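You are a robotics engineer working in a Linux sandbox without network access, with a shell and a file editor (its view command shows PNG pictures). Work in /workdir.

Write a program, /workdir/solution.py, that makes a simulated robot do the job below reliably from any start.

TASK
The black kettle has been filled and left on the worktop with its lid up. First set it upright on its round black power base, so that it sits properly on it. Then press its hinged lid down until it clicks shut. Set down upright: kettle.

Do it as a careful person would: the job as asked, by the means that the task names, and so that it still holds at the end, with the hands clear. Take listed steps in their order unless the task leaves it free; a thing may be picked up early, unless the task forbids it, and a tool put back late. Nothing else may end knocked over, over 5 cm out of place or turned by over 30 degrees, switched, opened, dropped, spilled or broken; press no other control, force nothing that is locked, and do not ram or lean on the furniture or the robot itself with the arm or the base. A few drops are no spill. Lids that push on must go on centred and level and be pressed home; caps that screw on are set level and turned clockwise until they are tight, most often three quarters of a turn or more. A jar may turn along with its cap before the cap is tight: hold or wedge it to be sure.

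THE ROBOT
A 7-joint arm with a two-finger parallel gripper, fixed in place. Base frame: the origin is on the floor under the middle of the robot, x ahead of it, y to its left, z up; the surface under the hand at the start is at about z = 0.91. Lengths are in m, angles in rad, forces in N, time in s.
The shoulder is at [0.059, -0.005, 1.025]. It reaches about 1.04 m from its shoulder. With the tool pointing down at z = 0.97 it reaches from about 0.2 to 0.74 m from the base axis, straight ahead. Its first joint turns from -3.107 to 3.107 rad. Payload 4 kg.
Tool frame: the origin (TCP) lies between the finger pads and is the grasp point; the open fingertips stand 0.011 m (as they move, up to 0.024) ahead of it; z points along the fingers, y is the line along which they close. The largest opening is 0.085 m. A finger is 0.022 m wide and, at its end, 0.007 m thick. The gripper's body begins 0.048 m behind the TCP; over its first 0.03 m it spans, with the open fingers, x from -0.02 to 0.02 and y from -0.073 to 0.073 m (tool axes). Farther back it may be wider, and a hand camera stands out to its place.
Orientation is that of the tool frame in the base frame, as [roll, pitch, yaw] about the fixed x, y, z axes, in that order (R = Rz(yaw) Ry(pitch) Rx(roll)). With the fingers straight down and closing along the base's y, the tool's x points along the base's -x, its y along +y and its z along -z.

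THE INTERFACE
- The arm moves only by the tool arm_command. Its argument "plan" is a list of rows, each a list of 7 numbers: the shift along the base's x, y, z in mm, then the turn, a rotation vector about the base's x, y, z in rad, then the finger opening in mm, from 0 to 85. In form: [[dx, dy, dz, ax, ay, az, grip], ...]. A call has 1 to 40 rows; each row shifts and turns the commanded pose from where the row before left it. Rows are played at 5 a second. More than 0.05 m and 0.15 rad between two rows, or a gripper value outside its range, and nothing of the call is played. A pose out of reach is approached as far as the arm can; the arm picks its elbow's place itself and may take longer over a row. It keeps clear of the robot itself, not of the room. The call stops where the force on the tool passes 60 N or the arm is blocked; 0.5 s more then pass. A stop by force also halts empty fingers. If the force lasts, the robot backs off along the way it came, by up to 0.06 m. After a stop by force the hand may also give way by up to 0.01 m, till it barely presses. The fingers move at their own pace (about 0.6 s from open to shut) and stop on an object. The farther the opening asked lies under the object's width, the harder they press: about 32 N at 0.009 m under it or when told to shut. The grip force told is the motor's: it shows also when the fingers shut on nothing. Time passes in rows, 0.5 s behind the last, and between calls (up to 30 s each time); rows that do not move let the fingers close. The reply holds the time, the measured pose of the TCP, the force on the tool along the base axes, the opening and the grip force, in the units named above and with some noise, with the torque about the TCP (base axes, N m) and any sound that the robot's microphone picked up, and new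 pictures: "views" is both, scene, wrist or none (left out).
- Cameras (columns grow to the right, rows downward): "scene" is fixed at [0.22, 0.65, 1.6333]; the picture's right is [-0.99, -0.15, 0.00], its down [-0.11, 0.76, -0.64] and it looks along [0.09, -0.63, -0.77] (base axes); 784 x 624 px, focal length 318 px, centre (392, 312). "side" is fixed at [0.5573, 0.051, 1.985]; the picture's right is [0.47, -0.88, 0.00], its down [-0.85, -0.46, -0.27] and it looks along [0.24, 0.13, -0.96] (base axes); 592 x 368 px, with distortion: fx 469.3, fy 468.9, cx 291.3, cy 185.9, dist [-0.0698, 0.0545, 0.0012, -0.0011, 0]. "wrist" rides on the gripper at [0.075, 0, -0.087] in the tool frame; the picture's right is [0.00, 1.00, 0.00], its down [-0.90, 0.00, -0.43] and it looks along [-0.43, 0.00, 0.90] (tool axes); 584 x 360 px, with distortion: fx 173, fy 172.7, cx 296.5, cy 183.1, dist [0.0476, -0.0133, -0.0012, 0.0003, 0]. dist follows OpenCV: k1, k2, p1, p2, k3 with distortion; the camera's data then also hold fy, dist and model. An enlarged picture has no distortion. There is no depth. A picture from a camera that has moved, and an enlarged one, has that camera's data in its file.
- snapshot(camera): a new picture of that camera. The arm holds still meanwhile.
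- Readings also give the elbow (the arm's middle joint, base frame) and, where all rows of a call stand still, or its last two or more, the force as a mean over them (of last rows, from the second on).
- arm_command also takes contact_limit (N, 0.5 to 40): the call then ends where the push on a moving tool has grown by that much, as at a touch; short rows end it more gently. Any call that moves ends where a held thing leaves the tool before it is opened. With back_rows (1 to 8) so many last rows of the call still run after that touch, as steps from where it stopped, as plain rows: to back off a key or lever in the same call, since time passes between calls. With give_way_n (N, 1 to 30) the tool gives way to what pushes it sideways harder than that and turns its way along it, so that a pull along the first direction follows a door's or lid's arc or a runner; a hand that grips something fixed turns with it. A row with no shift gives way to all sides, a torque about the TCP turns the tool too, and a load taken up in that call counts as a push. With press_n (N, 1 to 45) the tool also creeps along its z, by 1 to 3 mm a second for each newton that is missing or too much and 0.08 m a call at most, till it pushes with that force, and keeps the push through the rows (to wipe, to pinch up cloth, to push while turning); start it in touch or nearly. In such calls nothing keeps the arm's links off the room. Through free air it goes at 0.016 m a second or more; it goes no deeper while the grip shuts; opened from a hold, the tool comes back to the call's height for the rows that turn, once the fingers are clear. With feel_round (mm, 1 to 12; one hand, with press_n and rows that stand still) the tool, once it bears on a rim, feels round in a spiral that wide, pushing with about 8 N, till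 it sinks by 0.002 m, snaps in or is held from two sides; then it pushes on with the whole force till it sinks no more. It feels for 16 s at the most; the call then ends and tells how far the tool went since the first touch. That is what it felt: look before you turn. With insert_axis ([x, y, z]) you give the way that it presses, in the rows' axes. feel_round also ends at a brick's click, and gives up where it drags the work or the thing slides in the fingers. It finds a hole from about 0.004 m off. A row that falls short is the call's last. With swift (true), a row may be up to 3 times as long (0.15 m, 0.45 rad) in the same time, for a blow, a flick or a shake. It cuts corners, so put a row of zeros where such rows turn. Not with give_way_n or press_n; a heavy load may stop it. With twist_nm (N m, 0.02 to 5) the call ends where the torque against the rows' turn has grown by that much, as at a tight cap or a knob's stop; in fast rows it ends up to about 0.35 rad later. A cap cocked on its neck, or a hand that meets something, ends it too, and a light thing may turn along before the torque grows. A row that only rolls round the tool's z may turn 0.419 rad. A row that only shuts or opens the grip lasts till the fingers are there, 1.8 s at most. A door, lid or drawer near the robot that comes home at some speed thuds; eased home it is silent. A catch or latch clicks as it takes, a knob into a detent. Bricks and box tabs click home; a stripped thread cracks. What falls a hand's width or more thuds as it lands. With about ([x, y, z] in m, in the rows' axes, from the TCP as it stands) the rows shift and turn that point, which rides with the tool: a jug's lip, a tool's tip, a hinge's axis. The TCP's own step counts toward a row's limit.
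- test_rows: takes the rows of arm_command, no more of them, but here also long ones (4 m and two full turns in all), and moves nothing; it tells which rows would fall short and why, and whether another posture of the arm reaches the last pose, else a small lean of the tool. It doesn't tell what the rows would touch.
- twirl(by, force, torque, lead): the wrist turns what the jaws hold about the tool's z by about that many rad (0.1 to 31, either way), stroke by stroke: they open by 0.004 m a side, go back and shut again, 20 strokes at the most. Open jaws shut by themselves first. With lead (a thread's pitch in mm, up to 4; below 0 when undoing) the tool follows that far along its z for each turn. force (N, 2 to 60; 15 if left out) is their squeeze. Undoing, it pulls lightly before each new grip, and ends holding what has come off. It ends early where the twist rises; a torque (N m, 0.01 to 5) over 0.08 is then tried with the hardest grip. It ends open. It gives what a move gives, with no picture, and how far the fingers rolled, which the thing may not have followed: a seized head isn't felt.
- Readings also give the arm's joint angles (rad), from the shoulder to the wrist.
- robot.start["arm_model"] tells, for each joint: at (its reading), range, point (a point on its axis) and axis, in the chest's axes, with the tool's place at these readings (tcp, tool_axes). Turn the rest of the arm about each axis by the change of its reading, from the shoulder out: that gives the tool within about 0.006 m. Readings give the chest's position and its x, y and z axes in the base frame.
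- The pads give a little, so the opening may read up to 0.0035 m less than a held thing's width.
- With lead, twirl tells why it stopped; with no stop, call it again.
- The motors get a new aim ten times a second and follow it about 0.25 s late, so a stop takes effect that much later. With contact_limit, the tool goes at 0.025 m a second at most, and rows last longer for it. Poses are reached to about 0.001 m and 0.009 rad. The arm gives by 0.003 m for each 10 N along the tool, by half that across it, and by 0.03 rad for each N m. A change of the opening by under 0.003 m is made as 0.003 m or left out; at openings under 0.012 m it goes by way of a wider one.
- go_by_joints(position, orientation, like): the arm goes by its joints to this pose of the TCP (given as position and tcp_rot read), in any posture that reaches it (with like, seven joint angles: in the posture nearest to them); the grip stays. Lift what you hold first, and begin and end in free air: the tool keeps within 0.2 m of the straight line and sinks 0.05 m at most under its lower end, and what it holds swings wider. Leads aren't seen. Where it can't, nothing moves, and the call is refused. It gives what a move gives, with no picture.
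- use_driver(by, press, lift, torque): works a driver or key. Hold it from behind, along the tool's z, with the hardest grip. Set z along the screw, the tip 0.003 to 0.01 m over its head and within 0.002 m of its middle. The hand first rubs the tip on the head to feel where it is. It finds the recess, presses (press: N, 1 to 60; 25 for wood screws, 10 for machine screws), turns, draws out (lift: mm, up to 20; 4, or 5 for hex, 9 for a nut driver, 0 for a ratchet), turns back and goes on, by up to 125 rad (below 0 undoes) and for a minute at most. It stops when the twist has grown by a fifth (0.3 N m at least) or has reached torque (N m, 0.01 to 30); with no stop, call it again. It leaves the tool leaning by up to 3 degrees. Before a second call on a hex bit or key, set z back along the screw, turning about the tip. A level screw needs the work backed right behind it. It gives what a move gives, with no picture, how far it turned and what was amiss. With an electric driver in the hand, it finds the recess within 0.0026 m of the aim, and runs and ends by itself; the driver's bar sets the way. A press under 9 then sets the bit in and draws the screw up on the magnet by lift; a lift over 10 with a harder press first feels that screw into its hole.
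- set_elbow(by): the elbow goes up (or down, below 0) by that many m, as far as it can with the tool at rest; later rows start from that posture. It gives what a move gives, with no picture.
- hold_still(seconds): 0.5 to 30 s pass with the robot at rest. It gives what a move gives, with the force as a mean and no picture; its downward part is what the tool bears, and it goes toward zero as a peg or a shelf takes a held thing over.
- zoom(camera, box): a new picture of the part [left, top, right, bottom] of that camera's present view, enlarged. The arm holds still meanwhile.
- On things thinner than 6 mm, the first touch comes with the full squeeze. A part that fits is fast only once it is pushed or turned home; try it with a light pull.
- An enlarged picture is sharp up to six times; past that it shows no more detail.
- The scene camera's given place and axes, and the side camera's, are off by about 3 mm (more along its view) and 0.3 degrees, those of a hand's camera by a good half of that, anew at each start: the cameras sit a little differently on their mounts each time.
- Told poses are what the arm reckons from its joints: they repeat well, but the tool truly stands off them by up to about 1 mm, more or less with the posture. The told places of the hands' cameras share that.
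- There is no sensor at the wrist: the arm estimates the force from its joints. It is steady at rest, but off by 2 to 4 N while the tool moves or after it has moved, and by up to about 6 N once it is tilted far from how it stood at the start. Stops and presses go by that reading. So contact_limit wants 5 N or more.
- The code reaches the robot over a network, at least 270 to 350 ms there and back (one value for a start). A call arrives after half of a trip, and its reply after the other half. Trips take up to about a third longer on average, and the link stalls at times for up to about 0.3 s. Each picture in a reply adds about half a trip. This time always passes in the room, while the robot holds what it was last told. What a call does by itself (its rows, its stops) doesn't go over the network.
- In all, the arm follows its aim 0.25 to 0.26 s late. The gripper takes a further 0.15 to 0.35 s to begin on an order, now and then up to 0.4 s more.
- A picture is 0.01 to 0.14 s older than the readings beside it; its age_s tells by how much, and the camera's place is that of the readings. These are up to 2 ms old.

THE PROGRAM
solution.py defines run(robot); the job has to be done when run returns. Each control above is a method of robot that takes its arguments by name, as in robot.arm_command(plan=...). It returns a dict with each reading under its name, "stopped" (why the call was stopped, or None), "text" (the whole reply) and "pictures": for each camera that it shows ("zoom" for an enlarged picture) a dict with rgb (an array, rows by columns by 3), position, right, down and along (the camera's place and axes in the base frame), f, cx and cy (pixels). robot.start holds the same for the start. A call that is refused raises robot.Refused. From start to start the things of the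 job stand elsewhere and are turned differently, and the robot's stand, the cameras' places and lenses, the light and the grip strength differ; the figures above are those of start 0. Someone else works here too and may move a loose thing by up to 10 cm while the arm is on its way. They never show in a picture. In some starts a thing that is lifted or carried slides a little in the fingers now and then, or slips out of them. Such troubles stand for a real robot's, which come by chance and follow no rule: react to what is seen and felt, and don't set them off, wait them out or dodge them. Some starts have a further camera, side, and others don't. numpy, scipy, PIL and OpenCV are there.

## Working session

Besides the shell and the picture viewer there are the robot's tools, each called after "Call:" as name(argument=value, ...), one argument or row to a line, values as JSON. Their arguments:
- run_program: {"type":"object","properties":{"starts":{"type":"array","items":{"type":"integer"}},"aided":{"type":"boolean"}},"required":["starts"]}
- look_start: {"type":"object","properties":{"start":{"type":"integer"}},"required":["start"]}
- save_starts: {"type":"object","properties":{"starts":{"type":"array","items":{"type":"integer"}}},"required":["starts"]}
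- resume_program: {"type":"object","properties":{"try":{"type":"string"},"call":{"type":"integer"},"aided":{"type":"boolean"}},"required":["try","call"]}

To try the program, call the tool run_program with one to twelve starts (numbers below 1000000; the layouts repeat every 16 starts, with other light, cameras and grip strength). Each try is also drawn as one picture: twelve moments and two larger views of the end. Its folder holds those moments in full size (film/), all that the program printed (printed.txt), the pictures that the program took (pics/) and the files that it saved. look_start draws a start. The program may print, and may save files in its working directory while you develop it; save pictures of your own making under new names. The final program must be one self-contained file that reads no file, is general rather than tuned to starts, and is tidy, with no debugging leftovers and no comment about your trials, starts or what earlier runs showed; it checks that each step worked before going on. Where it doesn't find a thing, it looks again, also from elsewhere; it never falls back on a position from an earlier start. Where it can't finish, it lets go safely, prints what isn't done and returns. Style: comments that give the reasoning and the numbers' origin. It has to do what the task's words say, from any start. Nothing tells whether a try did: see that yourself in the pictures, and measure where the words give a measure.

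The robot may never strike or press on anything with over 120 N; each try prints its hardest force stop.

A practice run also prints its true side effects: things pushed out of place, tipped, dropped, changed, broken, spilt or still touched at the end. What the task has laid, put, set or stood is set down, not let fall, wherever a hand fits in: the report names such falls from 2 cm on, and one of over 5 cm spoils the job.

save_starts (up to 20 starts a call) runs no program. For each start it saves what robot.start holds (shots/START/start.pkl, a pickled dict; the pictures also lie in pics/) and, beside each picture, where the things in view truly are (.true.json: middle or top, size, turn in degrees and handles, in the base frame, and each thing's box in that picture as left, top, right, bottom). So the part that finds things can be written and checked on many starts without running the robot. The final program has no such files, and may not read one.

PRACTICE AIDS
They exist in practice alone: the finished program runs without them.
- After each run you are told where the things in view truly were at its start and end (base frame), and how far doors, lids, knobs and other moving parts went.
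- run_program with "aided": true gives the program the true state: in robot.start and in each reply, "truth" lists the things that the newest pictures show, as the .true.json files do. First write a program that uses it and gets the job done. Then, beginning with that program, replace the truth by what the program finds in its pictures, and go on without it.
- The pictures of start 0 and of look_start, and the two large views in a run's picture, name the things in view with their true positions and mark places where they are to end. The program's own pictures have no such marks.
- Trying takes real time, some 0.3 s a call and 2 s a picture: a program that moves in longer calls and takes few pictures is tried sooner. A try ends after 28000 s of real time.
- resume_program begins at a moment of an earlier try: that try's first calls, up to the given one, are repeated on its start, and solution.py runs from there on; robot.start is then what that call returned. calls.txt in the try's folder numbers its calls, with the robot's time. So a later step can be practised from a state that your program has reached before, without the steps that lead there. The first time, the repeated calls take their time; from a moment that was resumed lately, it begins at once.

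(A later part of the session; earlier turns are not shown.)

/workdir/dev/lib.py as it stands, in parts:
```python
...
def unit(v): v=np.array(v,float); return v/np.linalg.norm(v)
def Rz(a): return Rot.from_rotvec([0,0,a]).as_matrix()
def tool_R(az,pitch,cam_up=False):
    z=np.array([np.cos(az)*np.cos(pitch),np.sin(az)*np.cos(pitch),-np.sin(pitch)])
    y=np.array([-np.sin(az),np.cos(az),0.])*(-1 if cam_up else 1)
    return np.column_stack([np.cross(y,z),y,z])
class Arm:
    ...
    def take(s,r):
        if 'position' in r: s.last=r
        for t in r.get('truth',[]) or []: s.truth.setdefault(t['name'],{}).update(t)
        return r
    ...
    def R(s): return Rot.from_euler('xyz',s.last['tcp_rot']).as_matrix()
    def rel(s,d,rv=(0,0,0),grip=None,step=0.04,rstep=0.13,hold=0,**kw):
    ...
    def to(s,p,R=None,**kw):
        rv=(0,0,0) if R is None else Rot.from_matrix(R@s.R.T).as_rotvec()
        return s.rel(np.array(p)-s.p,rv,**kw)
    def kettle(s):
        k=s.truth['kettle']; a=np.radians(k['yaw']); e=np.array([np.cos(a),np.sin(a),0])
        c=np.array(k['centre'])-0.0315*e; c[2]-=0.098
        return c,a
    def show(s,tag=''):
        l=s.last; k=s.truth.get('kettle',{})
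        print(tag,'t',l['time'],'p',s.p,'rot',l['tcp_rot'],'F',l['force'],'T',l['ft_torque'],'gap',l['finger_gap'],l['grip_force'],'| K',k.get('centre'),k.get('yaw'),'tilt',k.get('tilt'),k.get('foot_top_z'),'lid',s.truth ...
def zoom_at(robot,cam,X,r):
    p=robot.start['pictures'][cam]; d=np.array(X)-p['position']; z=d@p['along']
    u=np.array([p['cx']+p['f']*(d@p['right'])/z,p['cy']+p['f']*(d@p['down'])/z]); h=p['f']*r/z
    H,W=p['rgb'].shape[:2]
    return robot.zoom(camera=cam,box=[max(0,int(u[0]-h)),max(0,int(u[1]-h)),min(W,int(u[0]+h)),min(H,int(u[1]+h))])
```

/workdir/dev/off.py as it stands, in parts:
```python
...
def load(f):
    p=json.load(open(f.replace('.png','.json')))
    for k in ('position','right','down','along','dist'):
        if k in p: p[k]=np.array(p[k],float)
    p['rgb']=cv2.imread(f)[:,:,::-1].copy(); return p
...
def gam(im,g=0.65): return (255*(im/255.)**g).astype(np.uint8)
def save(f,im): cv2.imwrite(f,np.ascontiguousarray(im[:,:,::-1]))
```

Call:
run_program(
  starts=[24],
  aided=true,
)

```text
start 24: the program ran to its end; ended at 173 s after 56 calls; force stops 0; side effects: none; picture: runs/008_start24/film.png
truly, at the start (base frame, m): kettle middle [0.785, 0.226, 1.008], turned 105.0 degrees; kettle base top [0.856, -0.115, 0.927], turned -169.0 degrees; kettle lid middle [0.779, 0.246, 1.166], turned to 81.9 degrees (shut 0.0, open 82.0); hob power key middle [0.402, -0.098, 0.916], slid to -0.0 (shut 0.0, open 0.002); hob minus key middle [0.374, -0.127, 0.916], slid to -0.0 (shut 0.0, open 0.002); hob plus key middle [0.346, -0.155, 0.916], slid to -0.0 (shut 0.0, open 0.002); hob one zone key middle [0.303, -0.197, 0.916], slid to -0.0 (shut 0.0, open 0.002); pan lid middle [0.474, -0.304, 1.021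], turned -135.0 degrees; dryer dial middle [0.407, -0.079, 0.762], turned to 0.0 degrees (shut 0.0, open 300.0); dryer water tank middle [0.707, 0.06, 0.762], slid to 0.0 (shut 0.0, open 0.26); hob two zone key middle [0.275, -0.226, 0.916], slid to -0.0 (shut 0.0, open 0.002); saucepan middle [0.457, -0.357, 0.967], turned -107.0 degrees
truly, at the end (base frame, m): kettle middle [0.78, 0.241, 1.008], turned 99.0 degrees; kettle base top [0.856, -0.115, 0.927], turned -169.0 degrees; kettle lid middle [0.784, 0.213, 1.112], turned to 2.9 degrees (shut 0.0, open 82.0); kettle switch middle [0.871, 0.28, 0.932], turned to 0.0 degrees (shut 0.0, open 14.0); dryer water tank middle [0.707, 0.06, 0.762], slid to 0.0 (shut 0.0, open 0.26); toaster browning dial middle [0.963, 0.048, 0.948], turned to 100.0 degrees (shut 0.0, open 250.0); soap dish middle [1.082, 0.375, 0.926], turned 71.0 degrees; coffee cup middle [1.083, 0.186, 1.018], turned 82.0 degrees; washing-up bowl middle [0.693, 0.672, 0.835], turned -135.0 degrees; coffee cup middle [1.084, 0.183, 1.159], turned 89.0 degrees; mug tree middle [1.126, 0.192, 1.085], turned -135.0 degrees; coffee cup middle [1.13, 0.232, 1.018], turned -46.0 degrees
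truly, parts that move: kettle lid turns from 0 (shut) to 82 (open) degrees: 81.9 at the start, 2.9 to 81.9 on the way, 2.9 at the end; hob power key slides from 0 (shut) to 2 (open) mm: -0 at the start, -0 to -0 on the way, -0 at the end; hob minus key slides from 0 (shut) to 2 (open) mm: -0 at the start, -0 to -0 on the way, -0 at the end; hob plus key slides from 0 (shut) to 2 (open) mm: -0 at the start, -0 to -0 on the way, -0 at the end; hob one zone key slides from 0 (shut) to 2 (open) mm: -0 at the start, -0 to -0 on the way, -0 at the end; dryer dial turns from 0 (shut) to 300 (open) degrees: 0 at the start, 0 to 0 on the way, 0 at the end; dryer water tank slides from 0 (shut) to 260 (open) mm: 0 at the start, 0 to 0 on the way, 0 at the end; hob two zone key slides from 0 (shut) to 2 (open) mm: -0 at the start, -0 to -0 on the way, -0 at the end
0.99, 0.23, -0.29] gap 0.0288 33.9 | K [0.78, 0.24, 1.026] 103.0 tilt 11 [0.906, 1.145] lid 2.9
held t 50.0 p [0.7632 0.3194 1.0839] rot [3.091, 1.047, -2.96] F [0.6, 0.1, -10.8] T [1.01, 0.22, -0.28] gap 0.0288 33.4 | K [0.78, 0.24, 1.026] 103.0 tilt 11 [0.906, 1.145] lid 2.9
at 15 0.0 t 63.7 p [0.7649 0.3227 1.0551] rot [3.14, 1.306, -2.899] F [0.4, -0.3, 0.1] T [0.21, -0.15, -0.25] gap 0.0416 0.1 | K [0.788, 0.233, 1.008] 104.0 tilt 0 [0.91, 1.106] lid 2.9
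lift t 70.7 p [0.765  0.323  1.0951] rot [-3.131, 1.3, -2.887] F [-0.6, 1.1, -14.5] T [1.51, 0.08, -0.34] gap 0.026 30.9 | K [0.783, 0.239, 1.043] 102.0 tilt 5 [0.934, 1.151] lid 2.9
held t 77.9 p [0.7651 0.3227 1.0948] rot [-3.131, 1.3, -2.889] F [-1.0, -0.8, -14.2] T [1.53, 0.11, -0.09] gap 0.026 31.5 | K [0.783, 0.238, 1.042] 102.0 tilt 5 [0.934, 1.151] lid 2.9
at 45 0.012 t 93.8 p [0.7712 0.3277 1.027 ] rot [3.14, 0.782, -2.913] F [0.5, -1.2, 2.0] T [0.27, 0.07, -0.06] gap 0.0421 0.0 | K [0.784, 0.236, 1.008] 103.0 tilt 0 [0.91, 1.106] lid 2.9
lift t 100.7 p [0.771  0.3281 1.0676] rot [3.136, 0.775, -2.916] F [0.0, 0.6, -13.0] T [1.53, 0.05, -0.32] gap 0.0271 36.6 | K [0.779, 0.238, 1.039] 101.0 tilt 7 [0.926, 1.152] lid 2.9
held t 107.9 p [0.7709 0.3285 1.0671] rot [3.136, 0.776, -2.917] F [0.0, -1.4, -13.4] T [1.65, 0.11, -0.19] gap 0.0271 36.4 | K [0.779, 0.239, 1.038] 101.0 tilt 7 [0.925, 1.152] lid 2.9
at 45 -0.006 t 121.5 p [0.7611 0.3277 1.0394] rot [3.141, 0.785, -2.946] F [-0.1, -0.1, 0.9] T [-0.03, -0.05, -0.25] gap 0.0421 0.0 | K [0.783, 0.238, 1.008] 101.0 tilt 0 [0.91, 1.106] lid 2.9
lift t 128.4 p [0.7613 0.329  1.079 ] rot [3.131, 0.779, -2.956] F [0.8, 1.3, -13.3] T [1.43, 0.23, -0.44] gap 0.0269 40.1 | K [0.777, 0.242, 1.039] 99.0 tilt 5 [0.93, 1.148] lid 2.9
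held t 135.6 p [0.7613 0.3288 1.0794] rot [3.131, 0.78, -2.958] F [1.0, 1.4, -12.9] T [1.36, 0.31, -0.48] gap 0.0269 39.2 | K [0.777, 0.241, 1.04] 99.0 tilt 5 [0.931, 1.149] lid 2.9
at 45 0.004 t 149.0 p [0.7672 0.3319 1.0315] rot [-3.14, 0.784, -2.988] F [2.3, 1.4, 0.9] T [0.02, 0.22, -0.27] gap 0.0416 0.1 | K [0.78, 0.24, 1.008] 99.0 tilt 0 [0.91, 1.106] lid 2.9
lift t 156.2 p [0.7681 0.3323 1.0719] rot [3.135, 0.778, -2.993] F [-0.5, 0.2, -14.6] T [1.63, -0.11, -0.33] gap 0.0237 38.6 | K [0.78, 0.241, 1.051] 99.0 tilt 1 [0.951, 1.151] lid 2.9
held t 163.3 p [0.7682 0.3322 1.0716] rot [3.135, 0.778, -2.993] F [-0.2, 0.1, -14.7] T [1.64, -0.09, -0.32] gap 0.0237 38.9 | K [0.78, 0.241, 1.05] 99.0 tilt 1 [0.95, 1.151] lid 2.9
```

```bash
cd /workdir; head -6 runs/008_start24/printed.txt | cut -c1-1500;  python3 - <<'E'
import sys; sys.path.insert(0,'dev')
from off import *
fs=sorted(glob.glob('runs/008_start24/pics/*zoom.png'))
ims=[cv2.resize(gam(load(f)['rgb'])[:,100:724],(500,500)) for f in fs]
save('m.png',np.vstack([np.hstack(ims[:3]),np.hstack(ims[3:])]))
E
```

```text
{'stopped': None, 'text': 'would fall short: row 3 (row 3: joint 7 at its end (1 is at the shoulder); short by 0.358 m and 0.0 rad; no clear posture reaches the last pose from here)', 'would fall short': 'row 3 (row 3: joint 7 at its end (1 is at the shoulder); short by 0.358 m and 0.0 rad; no clear posture reaches the last pose from here)', 'truth': [{'name': 'kettle', 'centre': [0.785, 0.226, 1.008], 'size': [0.219, 0.156, 0.196], 'yaw': 105.0, 'tilt': 0, 'foot_top_z': [0.91, 1.106], 'handles': [[0.761, 0.316, 1.023]]}, {'name': 'kettle base', 'top': [0.856, -0.115, 0.927], 'size': [0.02, 0.02], 'yaw': -169.0}, {'name': 'kettle lid', 'centre': [0.779, 0.246, 1.166], 'handles': [[0.774, 0.267, 1.186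]], 'moves': 'turns', 'axis': [-0.97, -0.26, 0.0], 'pivot': [0.777, 0.255, 1.109], 'now': 81.9, 'shut_open': [0.0, 82.0]}, {'name': 'hob power key', 'centre': [0.402, -0.098, 0.916], 'handles': [[0.402, -0.098, 0.918]], 'moves': 'slides', 'axis': [0.0, 0.0, -1.0], 'now': -0.0, 'shut_open': [0.0, 0.002]}, {'name': 'hob minus key', 'centre': [0.374, -0.127, 0.916], 'handles': [[0.374, -0.127, 0.918]], 'moves': 'slides', 'axis': [0.0, 0.0, -1.0], 'now': -0.0, 'shut_open': [0.0, 0.002]}, {'name': 'hob plus key', 'centre': [0.346, -0.155, 0.916], 'handles': [[0.346, -0.155, 0.918]], 'moves': 'slides', 'axis': [0.0, 0.0, -1.0], 'now': -0.0, 'shut_open': [0.0, 0.002]}, {'name': 'hob one zone key', 'centre': [0.303, -0.197, 0.916], 'handles': [[0.303, -0.197, 0.918]], 'moves': 'slides', '
at 45 0.0 t 6.9 p [0.7611 0.3155 1.035 ] rot [3.138, 0.787, -2.883] F [-0.2, 0.4, 0.5] T [0.05, -0.15, -0.34] gap 0.0416 0.1 | K [0.785, 0.226, 1.008] 105.0 tilt 0 [0.91, 1.106] lid 81.9
lift t 14.3 p [0.7609 0.3159 1.076 ] rot [-3.141, 0.784, -2.883] F [0.0, 0.1, -13.5] T [1.54, 0.12, -0.16] gap 0.0276 39.1 | K [0.778, 0.231, 1.026] 102.0 tilt 8 [0.911, 1.141] lid 81.7
held t 21.5 p [0.7609 0.3159 1.0756] rot [3.14, 0.784, -2.885] F [-0.4, 0.0, -13.5] T [1.49, 0.03, -0.22] gap 0.0276 38.7 | K [0.778, 0.231, 1.026] 102.0 tilt 8 [0.911, 1.14] lid 81.7
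at 30 0.0 t 36.0 p [0.7627 0.3185 1.0452] rot [-3.138, 1.049, -2.908] F [0.1, 1.6, 0.2] T [0.18, -0.13, -0.4] gap 0.0423 0.1 | K [0.784, 0.229, 1.008] 103.0 tilt 0 [0.91, 1.106] lid 81.8
lift t 42.8 p [0.7632 0.3193 1.0839] rot [3.091, 1.047, -2.96] F [0.5, 0.2, -10.6] T [0.99, 0.23, -0.29] gap 0.0288 33.9 | K [0.78, 0.24, 1.026] 103.0 tilt 11 [0.906, 1.145] lid 2.9
```

View /workdir/m.png

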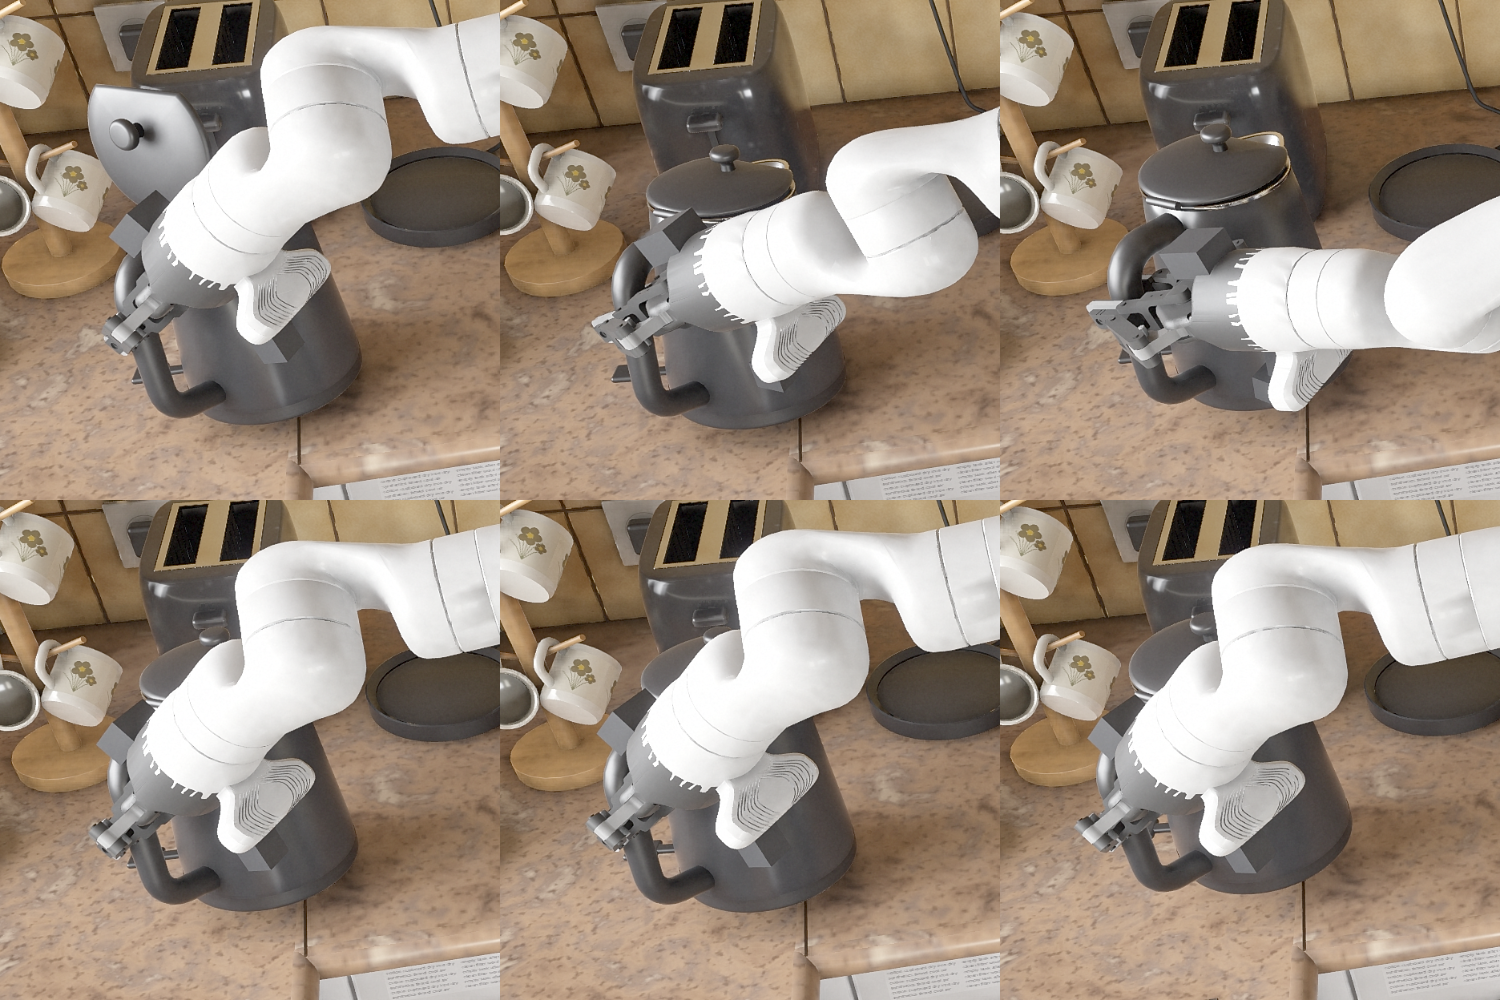

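```bash
cd /workdir; cat > dev/e4.py <<'E'
def run(robot):
    A=Arm(robot); log=[]
    def rec(tag): log.append((tag,A.last['joint angles'],A.last['elbow'],A.p,A.R,A.last['time']))
    def go(p,R,tag,n=8):
        d=(np.array(p)-A.p); rv=Rot.from_matrix(R@A.R.T).as_rotvec()
        for i in range(n):
            r=A.rel(d/n,rv/n); rec(tag)
            if r['stopped']: break
        print(tag,np.round(A.last['joint angles'],2),A.last['elbow'],np.round(A.p-p,3))
    rec('start')
    D=np.radians
    go([0.6,0.1,1.13],tool_R(D(10),D(40)),'pitch')
    go([0.75,0.1,1.13],tool_R(D(10),D(40)),'out')
    go([0.75,0.1,1.13],tool_R(D(50),D(40)),'az50')
    go([0.75,0.1,1.13],tool_R(D(10),D(40)),'back')
    go([0.75,0.1,1.13],tool_R(D(-40),D(40)),'az-40')
    go([0.75,0.1,1.13],tool_R(D(10),D(40)),'back')
    go([0.58,0.2,1.13],tool_R(D(10),D(40)),'in')
    go([0.58,0.2,1.13],tool_R(D(-40),D(40)),'az-40')
    go([0.58,0.2,1.13],tool_R(D(20),D(40)),'back')
    go([0.58,0.2,1.13],tool_R(D(70),D(40)),'az70')
    r=A.take(robot.set_elbow(by=0.3)); rec('elbow'); print(r['text'])
    go([0.58,0.2,1.13],tool_R(D(70),D(40)),'still',3)
    go([0.58,0.2,1.13],tool_R(D(20),D(40)),'back')
    go([0.58,0.2,1.13],tool_R(D(20),D(15)),'flat')
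    go([0.8,0.1,1.13],tool_R(D(20),D(15)),'out')
    pickle.dump((log,robot.start['arm_model']),open('log.pkl','wb'))
E
cat dev/lib.py dev/e4.py > solution.py
```

```text
(no output)
```

Call:
run_program(
  starts=[5],
)

```text
start 5: the program ran to its end; ended at 125 s after 108 calls; force stops 0; side effects: none; picture: runs/009_start5/film.png
truly, at the start (base frame, m): kettle middle [0.519, -0.42, 1.008], turned 92.0 degrees; kettle base top [0.489, -0.777, 0.927], turned -165.0 degrees; kettle lid middle [0.518, -0.398, 1.166], turned to 81.9 degrees (shut 0.0, open 82.0)
truly, at the end (base frame, m): kettle middle [0.519, -0.42, 1.008], turned 92.0 degrees; kettle base top [0.489, -0.777, 0.927], turned -165.0 degrees; kettle lid middle [0.518, -0.398, 1.166], turned to 81.9 degrees (shut 0.0, open 82.0); washing-up bowl middle [0.965, 0.035, 0.835], turned 180.0 degrees; dish cloth middle [0.93, 0.46, 0.967], its own corners [[1.055, 0.574, 0.966], [0.795, 0.556, 0.967], [0.806, 0.347, 0.961], [1.069, 0.367, 0.959]], 99% lying open; folded tea towel middle [0.926, 0.453, 0.928], turned -173.0 degrees; folded tea towel middle [0.929, 0.468, 0.951], turned -175.0 degrees; hot tap middle [1.201, 0.095, 0.961], turned to 0.0 degrees (shut 0.0, open 80.0); roasting tin middle [0.94, 0.46, 0.933], turned 180.0 degrees
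truly, parts that move: kettle lid turns from 0 (shut) to 82 (open) degrees: 81.9 at the start, 81.9 to 81.9 on the way, 81.9 at the end; hot tap turns from 0 (shut) to 80 (open) degrees: 0 at the start, 0 to 0 on the way, 0 at the end
pitch [-0.39  0.08 -0.61  1.88  0.19  0.33  2.96] [0.0839, -0.017, 1.4451] [-0.001  0.     0.   ]
out [-0.2   0.43 -0.49  1.45  0.45  0.45  2.83] [0.229, -0.0399, 1.4079] [0.001 0.001 0.   ]
az50 [-0.57  1.31 -2.16  1.25  1.56  1.33  3.07] [0.393, -0.2319, 1.1371] [ 0.    -0.001 -0.001]
back [-0.5   1.16 -1.96  1.43  1.84  1.4   2.3 ] [0.3879, -0.1969, 1.1999] [ 0.001  0.    -0.   ]
az-40 [ 0.01  0.99 -1.44  0.99  1.91  1.81  1.64] [0.4088, -0.0091, 1.2598] [-0.     0.001  0.001]
back [-0.54  1.08 -1.84  1.44  1.75  1.28  2.28] [0.368, -0.2, 1.23] [-0.     0.001  0.   ]
in [-0.46  0.87 -1.91  1.84  1.67  1.46  1.76] [0.3389, -0.1549, 1.2998] [ 0.    -0.001 -0.001]
az-40 [ 0.23  0.68 -1.11  1.33  1.41  1.82  1.23] [0.3169, 0.0501, 1.3551] [0.001 0.    0.001]
back [-0.68  0.7  -1.79  1.85  1.46  1.01  1.99] [0.258, -0.1783, 1.351] [-0.     0.001  0.001]
az70 [-0.41  1.49 -2.56  1.58  1.53  1.68  3.06] [0.4378, -0.181, 1.0639] [-0.001  0.    -0.001]
time: 95.8
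position: [0.5789, 0.1999, 1.1294]
tcp_rot: [-3.138, 0.875, -1.988]
force: [-3.5, 0.8, 0.8]
ft_torque: [-0.38, -0.34, -0.25]
finger_gap: 0.0853
grip_force: 0.1
joint angles: [-0.407, 1.487, -2.555, 1.578, 1.527, 1.681, 3.058]
elbow: [0.4378, -0.181, 1.0639]
out of reach, approached as far as the arm can: row 1
chest position: [-0.0, 0.0, 1.0249]
chest axes: [[1.0, 0.0, 0.0], [0.0, 1.0, 0.0], [0.0, 0.0, 1.0]]
still [-0.28  1.55 -2.73  1.57  1.65  1.86  3.06] [0.4591, -0.1351, 1.0351] [-0.    -0.    -0.002]
back [-0.39  1.16 -2.2   1.86  1.81  1.71  2.01] [0.4089, -0.162, 1.1959] [ 0.001 -0.001 -0.   ]
flat [-0.45  1.29 -2.09  2.27  2.33  1.64  1.74] [0.4158, -0.1881, 1.1479] [-0.001 -0.    -0.   ]
out [-0.61  1.49 -2.05  1.66  2.31  1.03  2.35] [0.3952, -0.252, 1.0641] [0. 0. 0.]
```

```bash
cd /workdir; cat > dev/kin.py <<'E'
import numpy as np,pickle
from scipy.spatial.transform import Rotation as Rot
np.set_printoptions(precision=3,suppress=True,linewidth=200)
class Kin:
    def __init__(s,m,chest=(0,0,1.0249)):
        s.at=np.array(m['at']); s.lim=np.array(m['range']); s.P=np.array(m['point'])+chest; s.A=np.array(m['axis']); s.A/=np.linalg.norm(s.A,axis=1)[:,None]
        s.tcp=np.array(m['tcp'])+chest; s.R0=np.array(m['tool_axes']).T
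    def fk(s,q):
        R=np.eye(3); t=np.zeros(3); P=[];A=[]
        for i in range(7):
            P.append(R@s.P[i]+t); A.append(R@s.A[i])
            r=Rot.from_rotvec(s.A[i]*(q[i]-s.at[i])).as_matrix()
            t=t+R@(s.P[i]-r@s.P[i]); R=R@r
        return R@s.tcp+t,R@s.R0,np.array(P),np.array(A)
    def jac(s,q):
        p,R,P,A=s.fk(q); return p,R,np.vstack([np.cross(A,p-P).T,A.T])
E
python3 - <<'E'
import sys; sys.path.insert(0,'/workdir/dev')
from kin import *
log,m=pickle.load(open('/workdir/runs/009_start5/log.pkl','rb'))
K=Kin(m)
print(max(np.linalg.norm(K.fk(np.array(l[1]))[0]-l[3]) for l in log))
for a,b in list(zip(log,log[1:]))[::2]:
    qa,qb=np.array(a[1]),np.array(b[1]); qm=(qa+qb)/2
    p,R,J=K.jac(qm); n=np.linalg.svd(J)[2][-1]; n*=np.sign(n[2])
    print(b[0],qm.round(2),'n',n.round(2),'dq.n %.3f'%((qb-qa)@n),'|dq| %.2f'%np.linalg.norm(qb-qa))
E
```

```text
0.001691096455444672
pitch [-0.19  0.33 -0.62  1.25  0.21  1.56  2.76] n [ 0.47 -0.13  0.78  0.02 -0.3  -0.05  0.25] dq.n -0.000 |dq| 0.15
pitch [-0.26  0.23 -0.63  1.41  0.21  1.28  2.82] n [ 0.54 -0.11  0.76  0.02 -0.26 -0.04  0.22] dq.n 0.001 |dq| 0.18
pitch [-0.32  0.15 -0.63  1.58  0.19  0.96  2.88] n [ 0.6  -0.09  0.74  0.02 -0.22 -0.03  0.18] dq.n -0.000 |dq| 0.20
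pitch [-0.37  0.09 -0.62  1.75  0.18  0.62  2.94] n [ 0.64 -0.06  0.72  0.02 -0.2  -0.02  0.16] dq.n 0.002 |dq| 0.21
out [-0.37  0.1  -0.6   1.86  0.23  0.34  2.93] n [ 0.59 -0.06  0.67  0.02 -0.33 -0.02  0.29] dq.n -0.001 |dq| 0.15
out [-0.29  0.19 -0.55  1.76  0.35  0.36  2.85] n [ 0.49 -0.08  0.61  0.01 -0.47 -0.05  0.4 ] dq.n -0.005 |dq| 0.09
out [-0.25  0.28 -0.52  1.66  0.4   0.39  2.83] n [ 0.42 -0.08  0.57  0.01 -0.54 -0.07  0.45] dq.n -0.004 |dq| 0.08
out [-0.22  0.37 -0.5   1.55  0.43  0.41  2.82] n [ 0.36 -0.09  0.55  0.01 -0.58 -0.08  0.46] dq.n -0.003 |dq| 0.08
az50 [-0.27  0.45 -0.58  1.45  0.44  0.45  2.9 ] n [ 0.31 -0.11  0.53  0.01 -0.62 -0.1   0.47] dq.n -0.068 |dq| 0.25
az50 [-0.54  0.59 -0.97  1.41  0.56  0.52  3.06] n [ 0.2  -0.18  0.48  0.01 -0.67 -0.14  0.48] dq.n -0.299 |dq| 0.37
az50 [-0.68  0.88 -1.47  1.32  0.94  0.79  3.06] n [ 0.02 -0.3   0.51  0.   -0.66 -0.32  0.35] dq.n -0.393 |dq| 0.44
az50 [-0.57  1.31 -2.15  1.25  1.54  1.32  3.07] n [-0.22 -0.29  0.57 -0.01 -0.55 -0.48  0.04] dq.n -0.044 |dq| 0.04
back [-0.57  1.3  -2.15  1.27  1.58  1.32  3.01] n [-0.22 -0.3   0.57 -0.01 -0.54 -0.49  0.02] dq.n 0.009 |dq| 0.14
back [-0.57  1.27 -2.1   1.34  1.65  1.31  2.81] n [-0.22 -0.33  0.56 -0.01 -0.51 -0.52 -0.02] dq.n -0.020 |dq| 0.13
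back [-0.56  1.23 -2.05  1.39  1.73  1.32  2.61] n [-0.21 -0.35  0.55 -0.01 -0.49 -0.54 -0.06] dq.n 0.008 |dq| 0.10
back [-0.54  1.19 -2.    1.42  1.8   1.36  2.43] n [-0.2  -0.37  0.54 -0.01 -0.47 -0.54 -0.1 ] dq.n -0.018 |dq| 0.11
az-40 [-0.48  1.14 -1.93  1.43  1.86  1.42  2.23] n [-0.18 -0.38  0.54 -0.01 -0.47 -0.54 -0.14] dq.n 0.015 |dq| 0.16
az-40 [-0.38  1.08 -1.83  1.4   1.92  1.54  2.01] n [-0.13 -0.38  0.55 -0.   -0.49 -0.51 -0.17] dq.n 0.015 |dq| 0.15
az-40 [-0.25  1.05 -1.73  1.3   1.97  1.67  1.83] n [-0.08 -0.36  0.57 -0.   -0.54 -0.46 -0.17] dq.n 0.014 |dq| 0.14
az-40 [-0.11  1.03 -1.61  1.14  1.97  1.78  1.72] n [-0.03 -0.32  0.61 -0.   -0.58 -0.4  -0.16] dq.n 0.104 |dq| 0.19
back [-0.03  0.98 -1.46  1.04  1.9   1.78  1.66] n [ 0.02 -0.29  0.64  0.   -0.59 -0.38 -0.12] dq.n 0.015 |dq| 0.16
back [-0.19  0.97 -1.55  1.23  1.86  1.64  1.75] n [-0.01 -0.35  0.61 -0.   -0.54 -0.45 -0.12] dq.n -0.022 |dq| 0.16
back [-0.33  0.98 -1.66  1.36  1.84  1.51  1.89] n [-0.06 -0.38  0.58 -0.   -0.5  -0.5  -0.12] dq.n -0.019 |dq| 0.15
back [-0.47  1.02 -1.76  1.43  1.8   1.36  2.08] n [-0.11 -0.4   0.56 -0.   -0.47 -0.54 -0.11] dq.n 0.011 |dq| 0.16
in [-0.54  1.06 -1.84  1.47  1.75  1.29  2.24] n [-0.15 -0.4   0.54 -0.   -0.46 -0.56 -0.08] dq.n 0.015 |dq| 0.10
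in [-0.55  1.02 -1.86  1.6   1.74  1.33  2.11] n [-0.17 -0.42  0.5  -0.   -0.42 -0.6  -0.08] dq.n 0.015 |dq| 0.09
in [-0.53  0.97 -1.88  1.7   1.72  1.37  1.98] n [-0.2  -0.44  0.47 -0.   -0.38 -0.63 -0.07] dq.n 0.013 |dq| 0.09
in [-0.5   0.91 -1.89  1.78  1.69  1.42  1.86] n [-0.22 -0.46  0.43 -0.   -0.35 -0.66 -0.05] dq.n 0.012 |dq| 0.09
az-40 [-0.43  0.85 -1.88  1.83  1.66  1.48  1.71] n [-0.23 -0.47  0.41 -0.   -0.34 -0.67 -0.03] dq.n 0.009 |dq| 0.17
az-40 [-0.28  0.78 -1.73  1.74  1.63  1.6   1.53] n [-0.13 -0.46  0.47 -0.   -0.37 -0.64 -0.01] dq.n -0.013 |dq| 0.15
az-40 [-0.1   0.73 -1.55  1.62  1.58  1.71  1.38] n [-0.01 -0.44  0.55 -0.   -0.41 -0.58  0.01] dq.n 0.091 |dq| 0.20
az-40 [ 0.09  0.68 -1.29  1.46  1.48  1.77  1.28] n [ 0.14 -0.37  0.65  0.   -0.42 -0.5   0.06] dq.n 0.105 |dq| 0.20
back [ 0.18  0.66 -1.14  1.38  1.41  1.77  1.25] n [ 0.21 -0.32  0.69  0.01 -0.42 -0.44  0.08] dq.n 0.009 |dq| 0.20
back [-0.02  0.58 -1.27  1.58  1.42  1.54  1.37] n [ 0.18 -0.37  0.65  0.   -0.38 -0.5   0.09] dq.n -0.015 |dq| 0.23
back [-0.28  0.54 -1.46  1.73  1.44  1.3   1.54] n [ 0.06 -0.44  0.57  0.   -0.37 -0.58  0.09] dq.n 0.011 |dq| 0.24
back [-0.55  0.6  -1.67  1.83  1.47  1.11  1.77] n [-0.12 -0.48  0.45 -0.   -0.37 -0.64  0.1 ] dq.n 0.009 |dq| 0.22
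az70 [-0.7   0.73 -1.82  1.85  1.45  0.99  2.06] n [-0.21 -0.47  0.39 -0.   -0.39 -0.65  0.13] dq.n 0.007 |dq| 0.18
az70 [-0.76  0.89 -1.91  1.82  1.38  0.97  2.39] n [-0.23 -0.44  0.39 -0.   -0.43 -0.62  0.18] dq.n -0.017 |dq| 0.21
az70 [-0.76  1.04 -1.99  1.75  1.27  1.01  2.74] n [-0.24 -0.4   0.42 -0.01 -0.48 -0.57  0.24] dq.n 0.007 |dq| 0.21
az70 [-0.66  1.24 -2.17  1.63  1.26  1.23  3.03] n [-0.28 -0.35  0.47 -0.01 -0.47 -0.55  0.22] dq.n -0.462 |dq| 0.51
elbow [-0.41  1.49 -2.56  1.58  1.53  1.68  3.06] n [-0.37 -0.22  0.55 -0.01 -0.42 -0.58  0.06] dq.n 0.000 |dq| 0.00
still [-0.28  1.55 -2.74  1.57  1.65  1.86  3.06] n [-0.4  -0.15  0.56 -0.01 -0.43 -0.57 -0.02] dq.n 0.002 |dq| 0.00
back [-0.31  1.54 -2.69  1.6   1.66  1.83  3.  ] n [-0.4  -0.17  0.55 -0.01 -0.42 -0.58 -0.02] dq.n 0.105 |dq| 0.19
back [-0.4   1.46 -2.53  1.72  1.68  1.71  2.74] n [-0.39 -0.25  0.51 -0.01 -0.38 -0.62 -0.03] dq.n 0.101 |dq| 0.18
back [-0.45  1.35 -2.39  1.81  1.72  1.64  2.46] n [-0.38 -0.31  0.47 -0.01 -0.34 -0.65 -0.06] dq.n 0.011 |dq| 0.16
back [-0.41  1.26 -2.3   1.85  1.79  1.69  2.2 ] n [-0.37 -0.35  0.44 -0.01 -0.34 -0.65 -0.11] dq.n 0.055 |dq| 0.17
flat [-0.4   1.17 -2.2   1.89  1.84  1.7   1.99] n [-0.34 -0.39  0.41 -0.01 -0.32 -0.66 -0.15] dq.n 0.007 |dq| 0.09
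flat [-0.43  1.19 -2.19  2.    1.94  1.66  1.92] n [-0.35 -0.4   0.4  -0.01 -0.27 -0.66 -0.22] dq.n 0.008 |dq| 0.10
flat [-0.44  1.23 -2.17  2.11  2.06  1.64  1.85] n [-0.34 -0.42  0.4  -0.01 -0.21 -0.64 -0.3 ] dq.n 0.007 |dq| 0.10
flat [-0.45  1.25 -2.12  2.2   2.21  1.63  1.78] n [-0.33 -0.44  0.4  -0.01 -0.16 -0.6  -0.39] dq.n 0.006 |dq| 0.11
out [-0.47  1.31 -2.08  2.24  2.34  1.6   1.78] n [-0.3  -0.45  0.41 -0.01 -0.13 -0.54 -0.47] dq.n -0.004 |dq| 0.15
out [-0.55  1.39 -2.08  2.11  2.38  1.44  1.94] n [-0.28 -0.44  0.45 -0.01 -0.12 -0.51 -0.49] dq.n 0.001 |dq| 0.14
out [-0.6   1.44 -2.07  1.97  2.38  1.28  2.09] n [-0.27 -0.43  0.49 -0.01 -0.13 -0.49 -0.49] dq.n -0.002 |dq| 0.13
out [-0.61  1.47 -2.05  1.8   2.35  1.13  2.24] n [-0.24 -0.42  0.53 -0.01 -0.14 -0.48 -0.48] dq.n 0.025 |dq| 0.14
```

```bash
cd /workdir; cat >> dev/kin.py <<'E'
    def ik(s,p,R,q0=None,ref=None):
        b=np.arctan2(p[1],p[0])
        ref=np.array([b,0.6,0,1.3,0,0.8,0.]) if ref is None else ref
        q=ref.copy() if q0 is None else np.array(q0,float)
        w=np.array([0,0,1,0,0.05,0,0.02])
        for it in range(300):
            pp,RR,J=s.jac(q); e=np.r_[p-pp,Rot.from_matrix(R@RR.T).as_rotvec()]
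            Jp=J.T@np.linalg.inv(J@J.T+1e-4*np.eye(6))
            dq=Jp@e+0.3*(np.eye(7)-Jp@J)@(w*(ref-q))*(it<280)
            q+=dq*min(1,0.2/np.abs(dq).max())
        return q,np.linalg.norm(e)
E
cat > dev/e3.py <<'E'
def run(robot):
    A=Arm(robot); K=Kin(robot.start['arm_model'])
    A.rel([-0.05,0,0.1])
    first=True
    for pitch,z,dep,gr in [(45,0.125,0.0,0),(55,0.115,0.0,0),(30,0.135,0.0,0),(45,0.125,0.008,0),(45,0.125,-0.006,0)]:
        c,a=A.kettle(); e=np.array([np.cos(a),np.sin(a),0])
        R=tool_R(a-np.pi/2,np.radians(pitch),True)
        g=c+0.124*e+[0,0,z]+dep*R[:,2]
        t=R[:,2]*[1,1,0]; t=unit(t)
        if first:
            P=g-0.09*t+[0,0,0.15]; q,err=K.ik(P,R); print(q,err)
            r=A.take(robot.go_by_joints(position=P.tolist(),orientation=Rot.from_matrix(R).as_euler('xyz').tolist(),like=q.tolist())); print(r['time'],r['joint angles'],r['elbow']); first=False
        A.to(g-0.07*t,R,grip=42)
        A.to(g,R,step=0.015,hold=3,views='wrist'); A.show('at %s %s'%(pitch,dep))
        A.rel([0,0,0],grip=gr,hold=5)
        A.rel([0,0,0.025],step=0.004,hold=3,views='scene'); A.show('lift')
        A.rel([0,0,0],hold=30,views='scene'); A.show('held')
        zoom_at(robot,'scene',c+[0,0,0.15],0.22)
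        A.rel([0,0,-0.025],step=0.004,hold=3)
        A.rel([0,0,0],grip=42,hold=5)
        A.rel(-0.07*t,views='scene')
E
cat dev/lib.py dev/kin.py dev/e3.py > solution.py
```

```text
(no output)
```

Call:
run_program(
  starts=[4],
  aided=true,
)

```text
start 4: the program ran to its end; ended at 136 s after 47 calls; force stops 0; side effects: none; picture: runs/010_start4/film.png
truly, at the start (base frame, m): kettle middle [0.661, 0.187, 1.008], turned 178.0 degrees; kettle base top [0.882, -0.136, 0.927], turned -22.0 degrees; kettle lid middle [0.639, 0.188, 1.166], turned to 81.9 degrees (shut 0.0, open 82.0); hob power key middle [0.367, -0.063, 0.916], slid to -0.0 (shut 0.0, open 0.002); hob minus key middle [0.339, -0.091, 0.916], slid to -0.0 (shut 0.0, open 0.002); kettle switch middle [0.641, 0.285, 0.932], turned to -0.0 degrees (shut 0.0, open 14.0); hob plus key middle [0.31, -0.12, 0.916], slid to -0.0 (shut 0.0, open 0.002); pan lid middle [0.438, -0.269, 1.021], turned -135.0 degrees; dryer dial middle [0.371, -0.043, 0.762], turned to 0.0 degrees (shut 0.0, open 300.0); saucepan middle [0.422, -0.322, 0.967], turned -107.0 degrees; dryer water tank middle [0.671, 0.095, 0.762], slid to 0.0 (shut 0.0, open 0.26); pan lid middle [0.643, -0.325, 1.031], turned -135.0 degrees
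truly, at the end (base frame, m): kettle middle [0.653, 0.185, 1.008], turned 179.0 degrees; kettle base top [0.882, -0.136, 0.927], turned -22.0 degrees; kettle lid middle [0.631, 0.185, 1.166], turned to 81.9 degrees (shut 0.0, open 82.0); kettle switch middle [0.631, 0.282, 0.932], turned to 0.0 degrees (shut 0.0, open 14.0); dryer water tank middle [0.671, 0.095, 0.762], slid to 0.0 (shut 0.0, open 0.26); dryer dial middle [0.371, -0.043, 0.762], turned to 0.0 degrees (shut 0.0, open 300.0); toaster browning dial middle [0.927, 0.084, 0.948], turned to 100.0 degrees (shut 0.0, open 250.0); pan lid middle [0.438, -0.269, 1.021], turned -135.0 degrees; toaster cancel button middle [0.972, 0.124, 0.948], slid to -0.0 (shut 0.0, open 0.002); kettle base middle [0.882, -0.136, 0.921], turned -22.0 degrees; saucepan middle [0.422, -0.322, 0.967], turned -107.0 degrees; pan lid middle [0.643, -0.325, 1.031], turned -135.0 degrees
truly, parts that move: kettle lid turns from 0 (shut) to 82 (open) degrees: 81.9 at the start, 81.7 to 81.9 on the way, 81.9 at the end; hob power key slides from 0 (shut) to 2 (open) mm: -0 at the start, -0 to -0 on the way, -0 at the end; hob minus key slides from 0 (shut) to 2 (open) mm: -0 at the start, -0 to -0 on the way, -0 at the end; kettle switch turns from 0 (shut) to 14 (open) degrees: -0 at the start, -0 to -0 on the way, 0 at the end; hob plus key slides from 0 (shut) to 2 (open) mm: -0 at the start, -0 to -0 on the way, -0 at the end; dryer dial turns from 0 (shut) to 300 (open) degrees: 0 at the start, 0 to 0 on the way, 0 at the end; dryer water tank slides from 0 (shut) to 260 (open) mm: 0 at the start, 0 to 0 on the way, 0 at the end; toaster browning dial turns from 0 (shut) to 250 (open) degrees: 100 at the start, 100 to 100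 on the way, 100 at the end
5.2] T [0.48, 1.22, -0.29] gap 0.0292 20.8 | K [0.656, 0.187, 1.02] 177.0 tilt 7 [0.908, 1.132] lid 81.7
held t 22.9 p [0.569 0.19  1.06 ] rot [3.14, -0.789, 1.534] F [-1.7, -0.7, -15.0] T [0.48, 1.17, -0.3] gap 0.0292 21.1 | K [0.656, 0.187, 1.02] 177.0 tilt 7 [0.908, 1.133] lid 81.7
at 55 0.0 t 36.9 p [0.566 0.19  1.026] rot [3.14, -0.611, 1.557] F [-1.3, -2.9, -2.9] T [0.64, -0.24, -0.18] gap 0.0421 0.2 | K [0.659, 0.188, 1.008] 179.0 tilt 0 [0.91, 1.106] lid 81.9
lift t 43.1 p [0.566 0.19  1.051] rot [-3.133, -0.609, 1.557] F [-2.2, -0.5, -16.1] T [0.26, 1.08, -0.26] gap 0.03 20.6 | K [0.655, 0.183, 1.021] 176.0 tilt 8 [0.906, 1.136] lid 81.7
held t 50.2 p [0.566 0.19  1.051] rot [-3.134, -0.611, 1.557] F [-2.1, -0.4, -16.1] T [0.26, 1.05, -0.25] gap 0.0305 20.7 | K [0.655, 0.183, 1.021] 176.0 tilt 8 [0.906, 1.136] lid 81.7
at 30 0.0 t 63.5 p [0.566 0.191 1.045] rot [3.136, -1.045, 1.508] F [-2.3, -2.7, -1.4] T [0.27, -0.1, -0.31] gap 0.0421 0.0 | K [0.658, 0.184, 1.008] 176.0 tilt 0 [0.91, 1.106] lid 81.9
lift t 68.9 p [0.565 0.191 1.07 ] rot [-3.126, -1.047, 1.491] F [-3.0, 0.7, -13.6] T [0.42, 0.78, -0.55] gap 0.0273 20.7 | K [0.65, 0.184, 1.02] 177.0 tilt 7 [0.909, 1.131] lid 81.7
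held t 76.1 p [0.565 0.19  1.07 ] rot [-3.127, -1.047, 1.492] F [-3.3, 0.7, -13.2] T [0.44, 0.77, -0.53] gap 0.0275 20.5 | K [0.65, 0.184, 1.02] 177.0 tilt 7 [0.909, 1.131] lid 81.7
at 45 0.008 t 87.9 p [0.563 0.195 1.029] rot [-3.14, -0.78, 1.517] F [-1.1, -1.0, -3.0] T [0.35, -0.15, -0.37] gap 0.0416 0.0 | K [0.656, 0.184, 1.008] 177.0 tilt 0 [0.91, 1.106] lid 81.9
lift t 94.2 p [0.563 0.194 1.054] rot [-3.123, -0.779, 1.508] F [-1.3, 0.6, -16.3] T [0.49, 0.96, -0.29] gap 0.0284 18.3 | K [0.651, 0.183, 1.02] 176.0 tilt 7 [0.908, 1.132] lid 81.7
held t 101.4 p [0.563 0.194 1.054] rot [-3.136, -0.785, 1.509] F [-3.6, 1.9, -13.6] T [0.22, 0.72, -0.31] gap 0.0289 18.1 | K [0.651, 0.182, 1.02] 176.0 tilt 7 [0.909, 1.131] lid 81.7
at 45 -0.006 t 113.4 p [0.562 0.185 1.039] rot [-3.141, -0.789, 1.519] F [-0.8, -0.3, -3.5] T [0.19, -0.09, -0.19] gap 0.0416 0.1 | K [0.654, 0.184, 1.008] 177.0 tilt 0 [0.91, 1.106] lid 81.9
lift t 119.7 p [0.561 0.185 1.064] rot [3.142, -0.782, 1.52] F [-1.1, 0.7, -15.4] T [0.36, 0.92, -0.16] gap 0.0292 21.0 | K [0.649, 0.183, 1.02] 177.0 tilt 7 [0.908, 1.133] lid 81.7
held t 126.8 p [0.561 0.185 1.064] rot [3.14, -0.782, 1.52] F [-0.9, 0.6, -16.0] T [0.41, 0.91, -0.16] gap 0.0292 20.8 | K [0.649, 0.183, 1.02] 177.0 tilt 7 [0.908, 1.133] lid 81.7
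```

```bash
cd /workdir; cat >> dev/lib.py <<'E'
def goj(A,K,P,R):
    q,err=K.ik(np.array(P),R)
    r=A.take(A.r.go_by_joints(position=np.array(P).tolist(),orientation=Rot.from_matrix(R).as_euler('xyz').tolist(),like=q.tolist()))
    print('goj',q.round(2),round(err,4),r['time'],r['joint angles'],r['elbow'],r['stopped'])
def arc(A,c,ang,n=None):
    n=n or int(abs(ang)/0.08)+1; p=A.p; rows=[]
    for i in range(n):
        q=c+Rz(ang/n)@(p-c); rows.append([*map(float,(q-p)*1000),0,0,ang/n,A.grip]); p=q
    return A.take(A.r.arm_command(plan=rows+[[0,0,0,0,0,0,A.grip]]*2,views='scene'))
E
cat > dev/e3.py <<'E'
def run(robot):
    A=Arm(robot); K=Kin(robot.start['arm_model']); D=np.radians
    A.rel([-0.05,0,0.1])
    c,a=A.kettle(); e=np.array([np.cos(a),np.sin(a),0])
    R=tool_R(a+np.pi+D(50),D(40),True); g=c+0.125*e+[0,0,0.10]; t=unit(R[:,2]*[1,1,0])
    goj(A,K,g-0.08*t+[0,0,0.1],R)
    A.to(g-0.07*t,R,grip=50); A.to(g,R,step=0.015,hold=2); A.rel([0,0,0],grip=0,hold=5)
    arc(A,c-0.02*e,D(-72)); A.show('turned'); print(A.last['joint angles'],A.last['elbow'],A.kettle(),c)
    A.rel([0,0,0],grip=50,hold=5); A.rel(-0.08*unit(A.R[:,2]*[1,1,0]),views='scene')
    tests(A,robot)
def tests(A,robot):
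    D=np.radians
    for pitch,roll,z,under in [(30,35,0.115,4),(30,45,0.11,4),(15,45,0.115,4),(15,55,0.11,3),(40,35,0.105,4)]:
        c,a=A.kettle(); e=np.array([np.cos(a),np.sin(a),0])
        R0=tool_R(a-np.pi/2,D(pitch),True)
        R=R0@Rz(D(roll))
        if (R[:,0]@e)<0: R=R0@Rz(-D(roll))
        gap=(22.5+22*np.sin(D(roll)))/np.cos(D(roll))
        g=c+0.125*e+[0,0,z]
        t=unit(R[:,2]*[1,1,0])
        A.to(g-0.07*t,R,grip=min(85,gap+12))
        A.to(g,R,step=0.01,hold=3,views='wrist'); A.show('at %s %s %.1f'%(pitch,roll,gap))
        A.rel([0,0,0],grip=gap-under,hold=5,views='scene'); A.show('shut')
        A.rel([0,0,0.03],step=0.004,hold=20,views='both'); A.show('held')
        zoom_at(robot,'scene',c+[0,0,0.15],0.22)
        A.rel([0,0,-0.03],step=0.004,hold=3)
        A.rel([0,0,0],grip=min(85,gap+12),hold=5)
        A.rel(-0.07*t,views='scene')
E
cat dev/lib.py dev/kin.py dev/e3.py > solution.py
```

```text
(no output)
```

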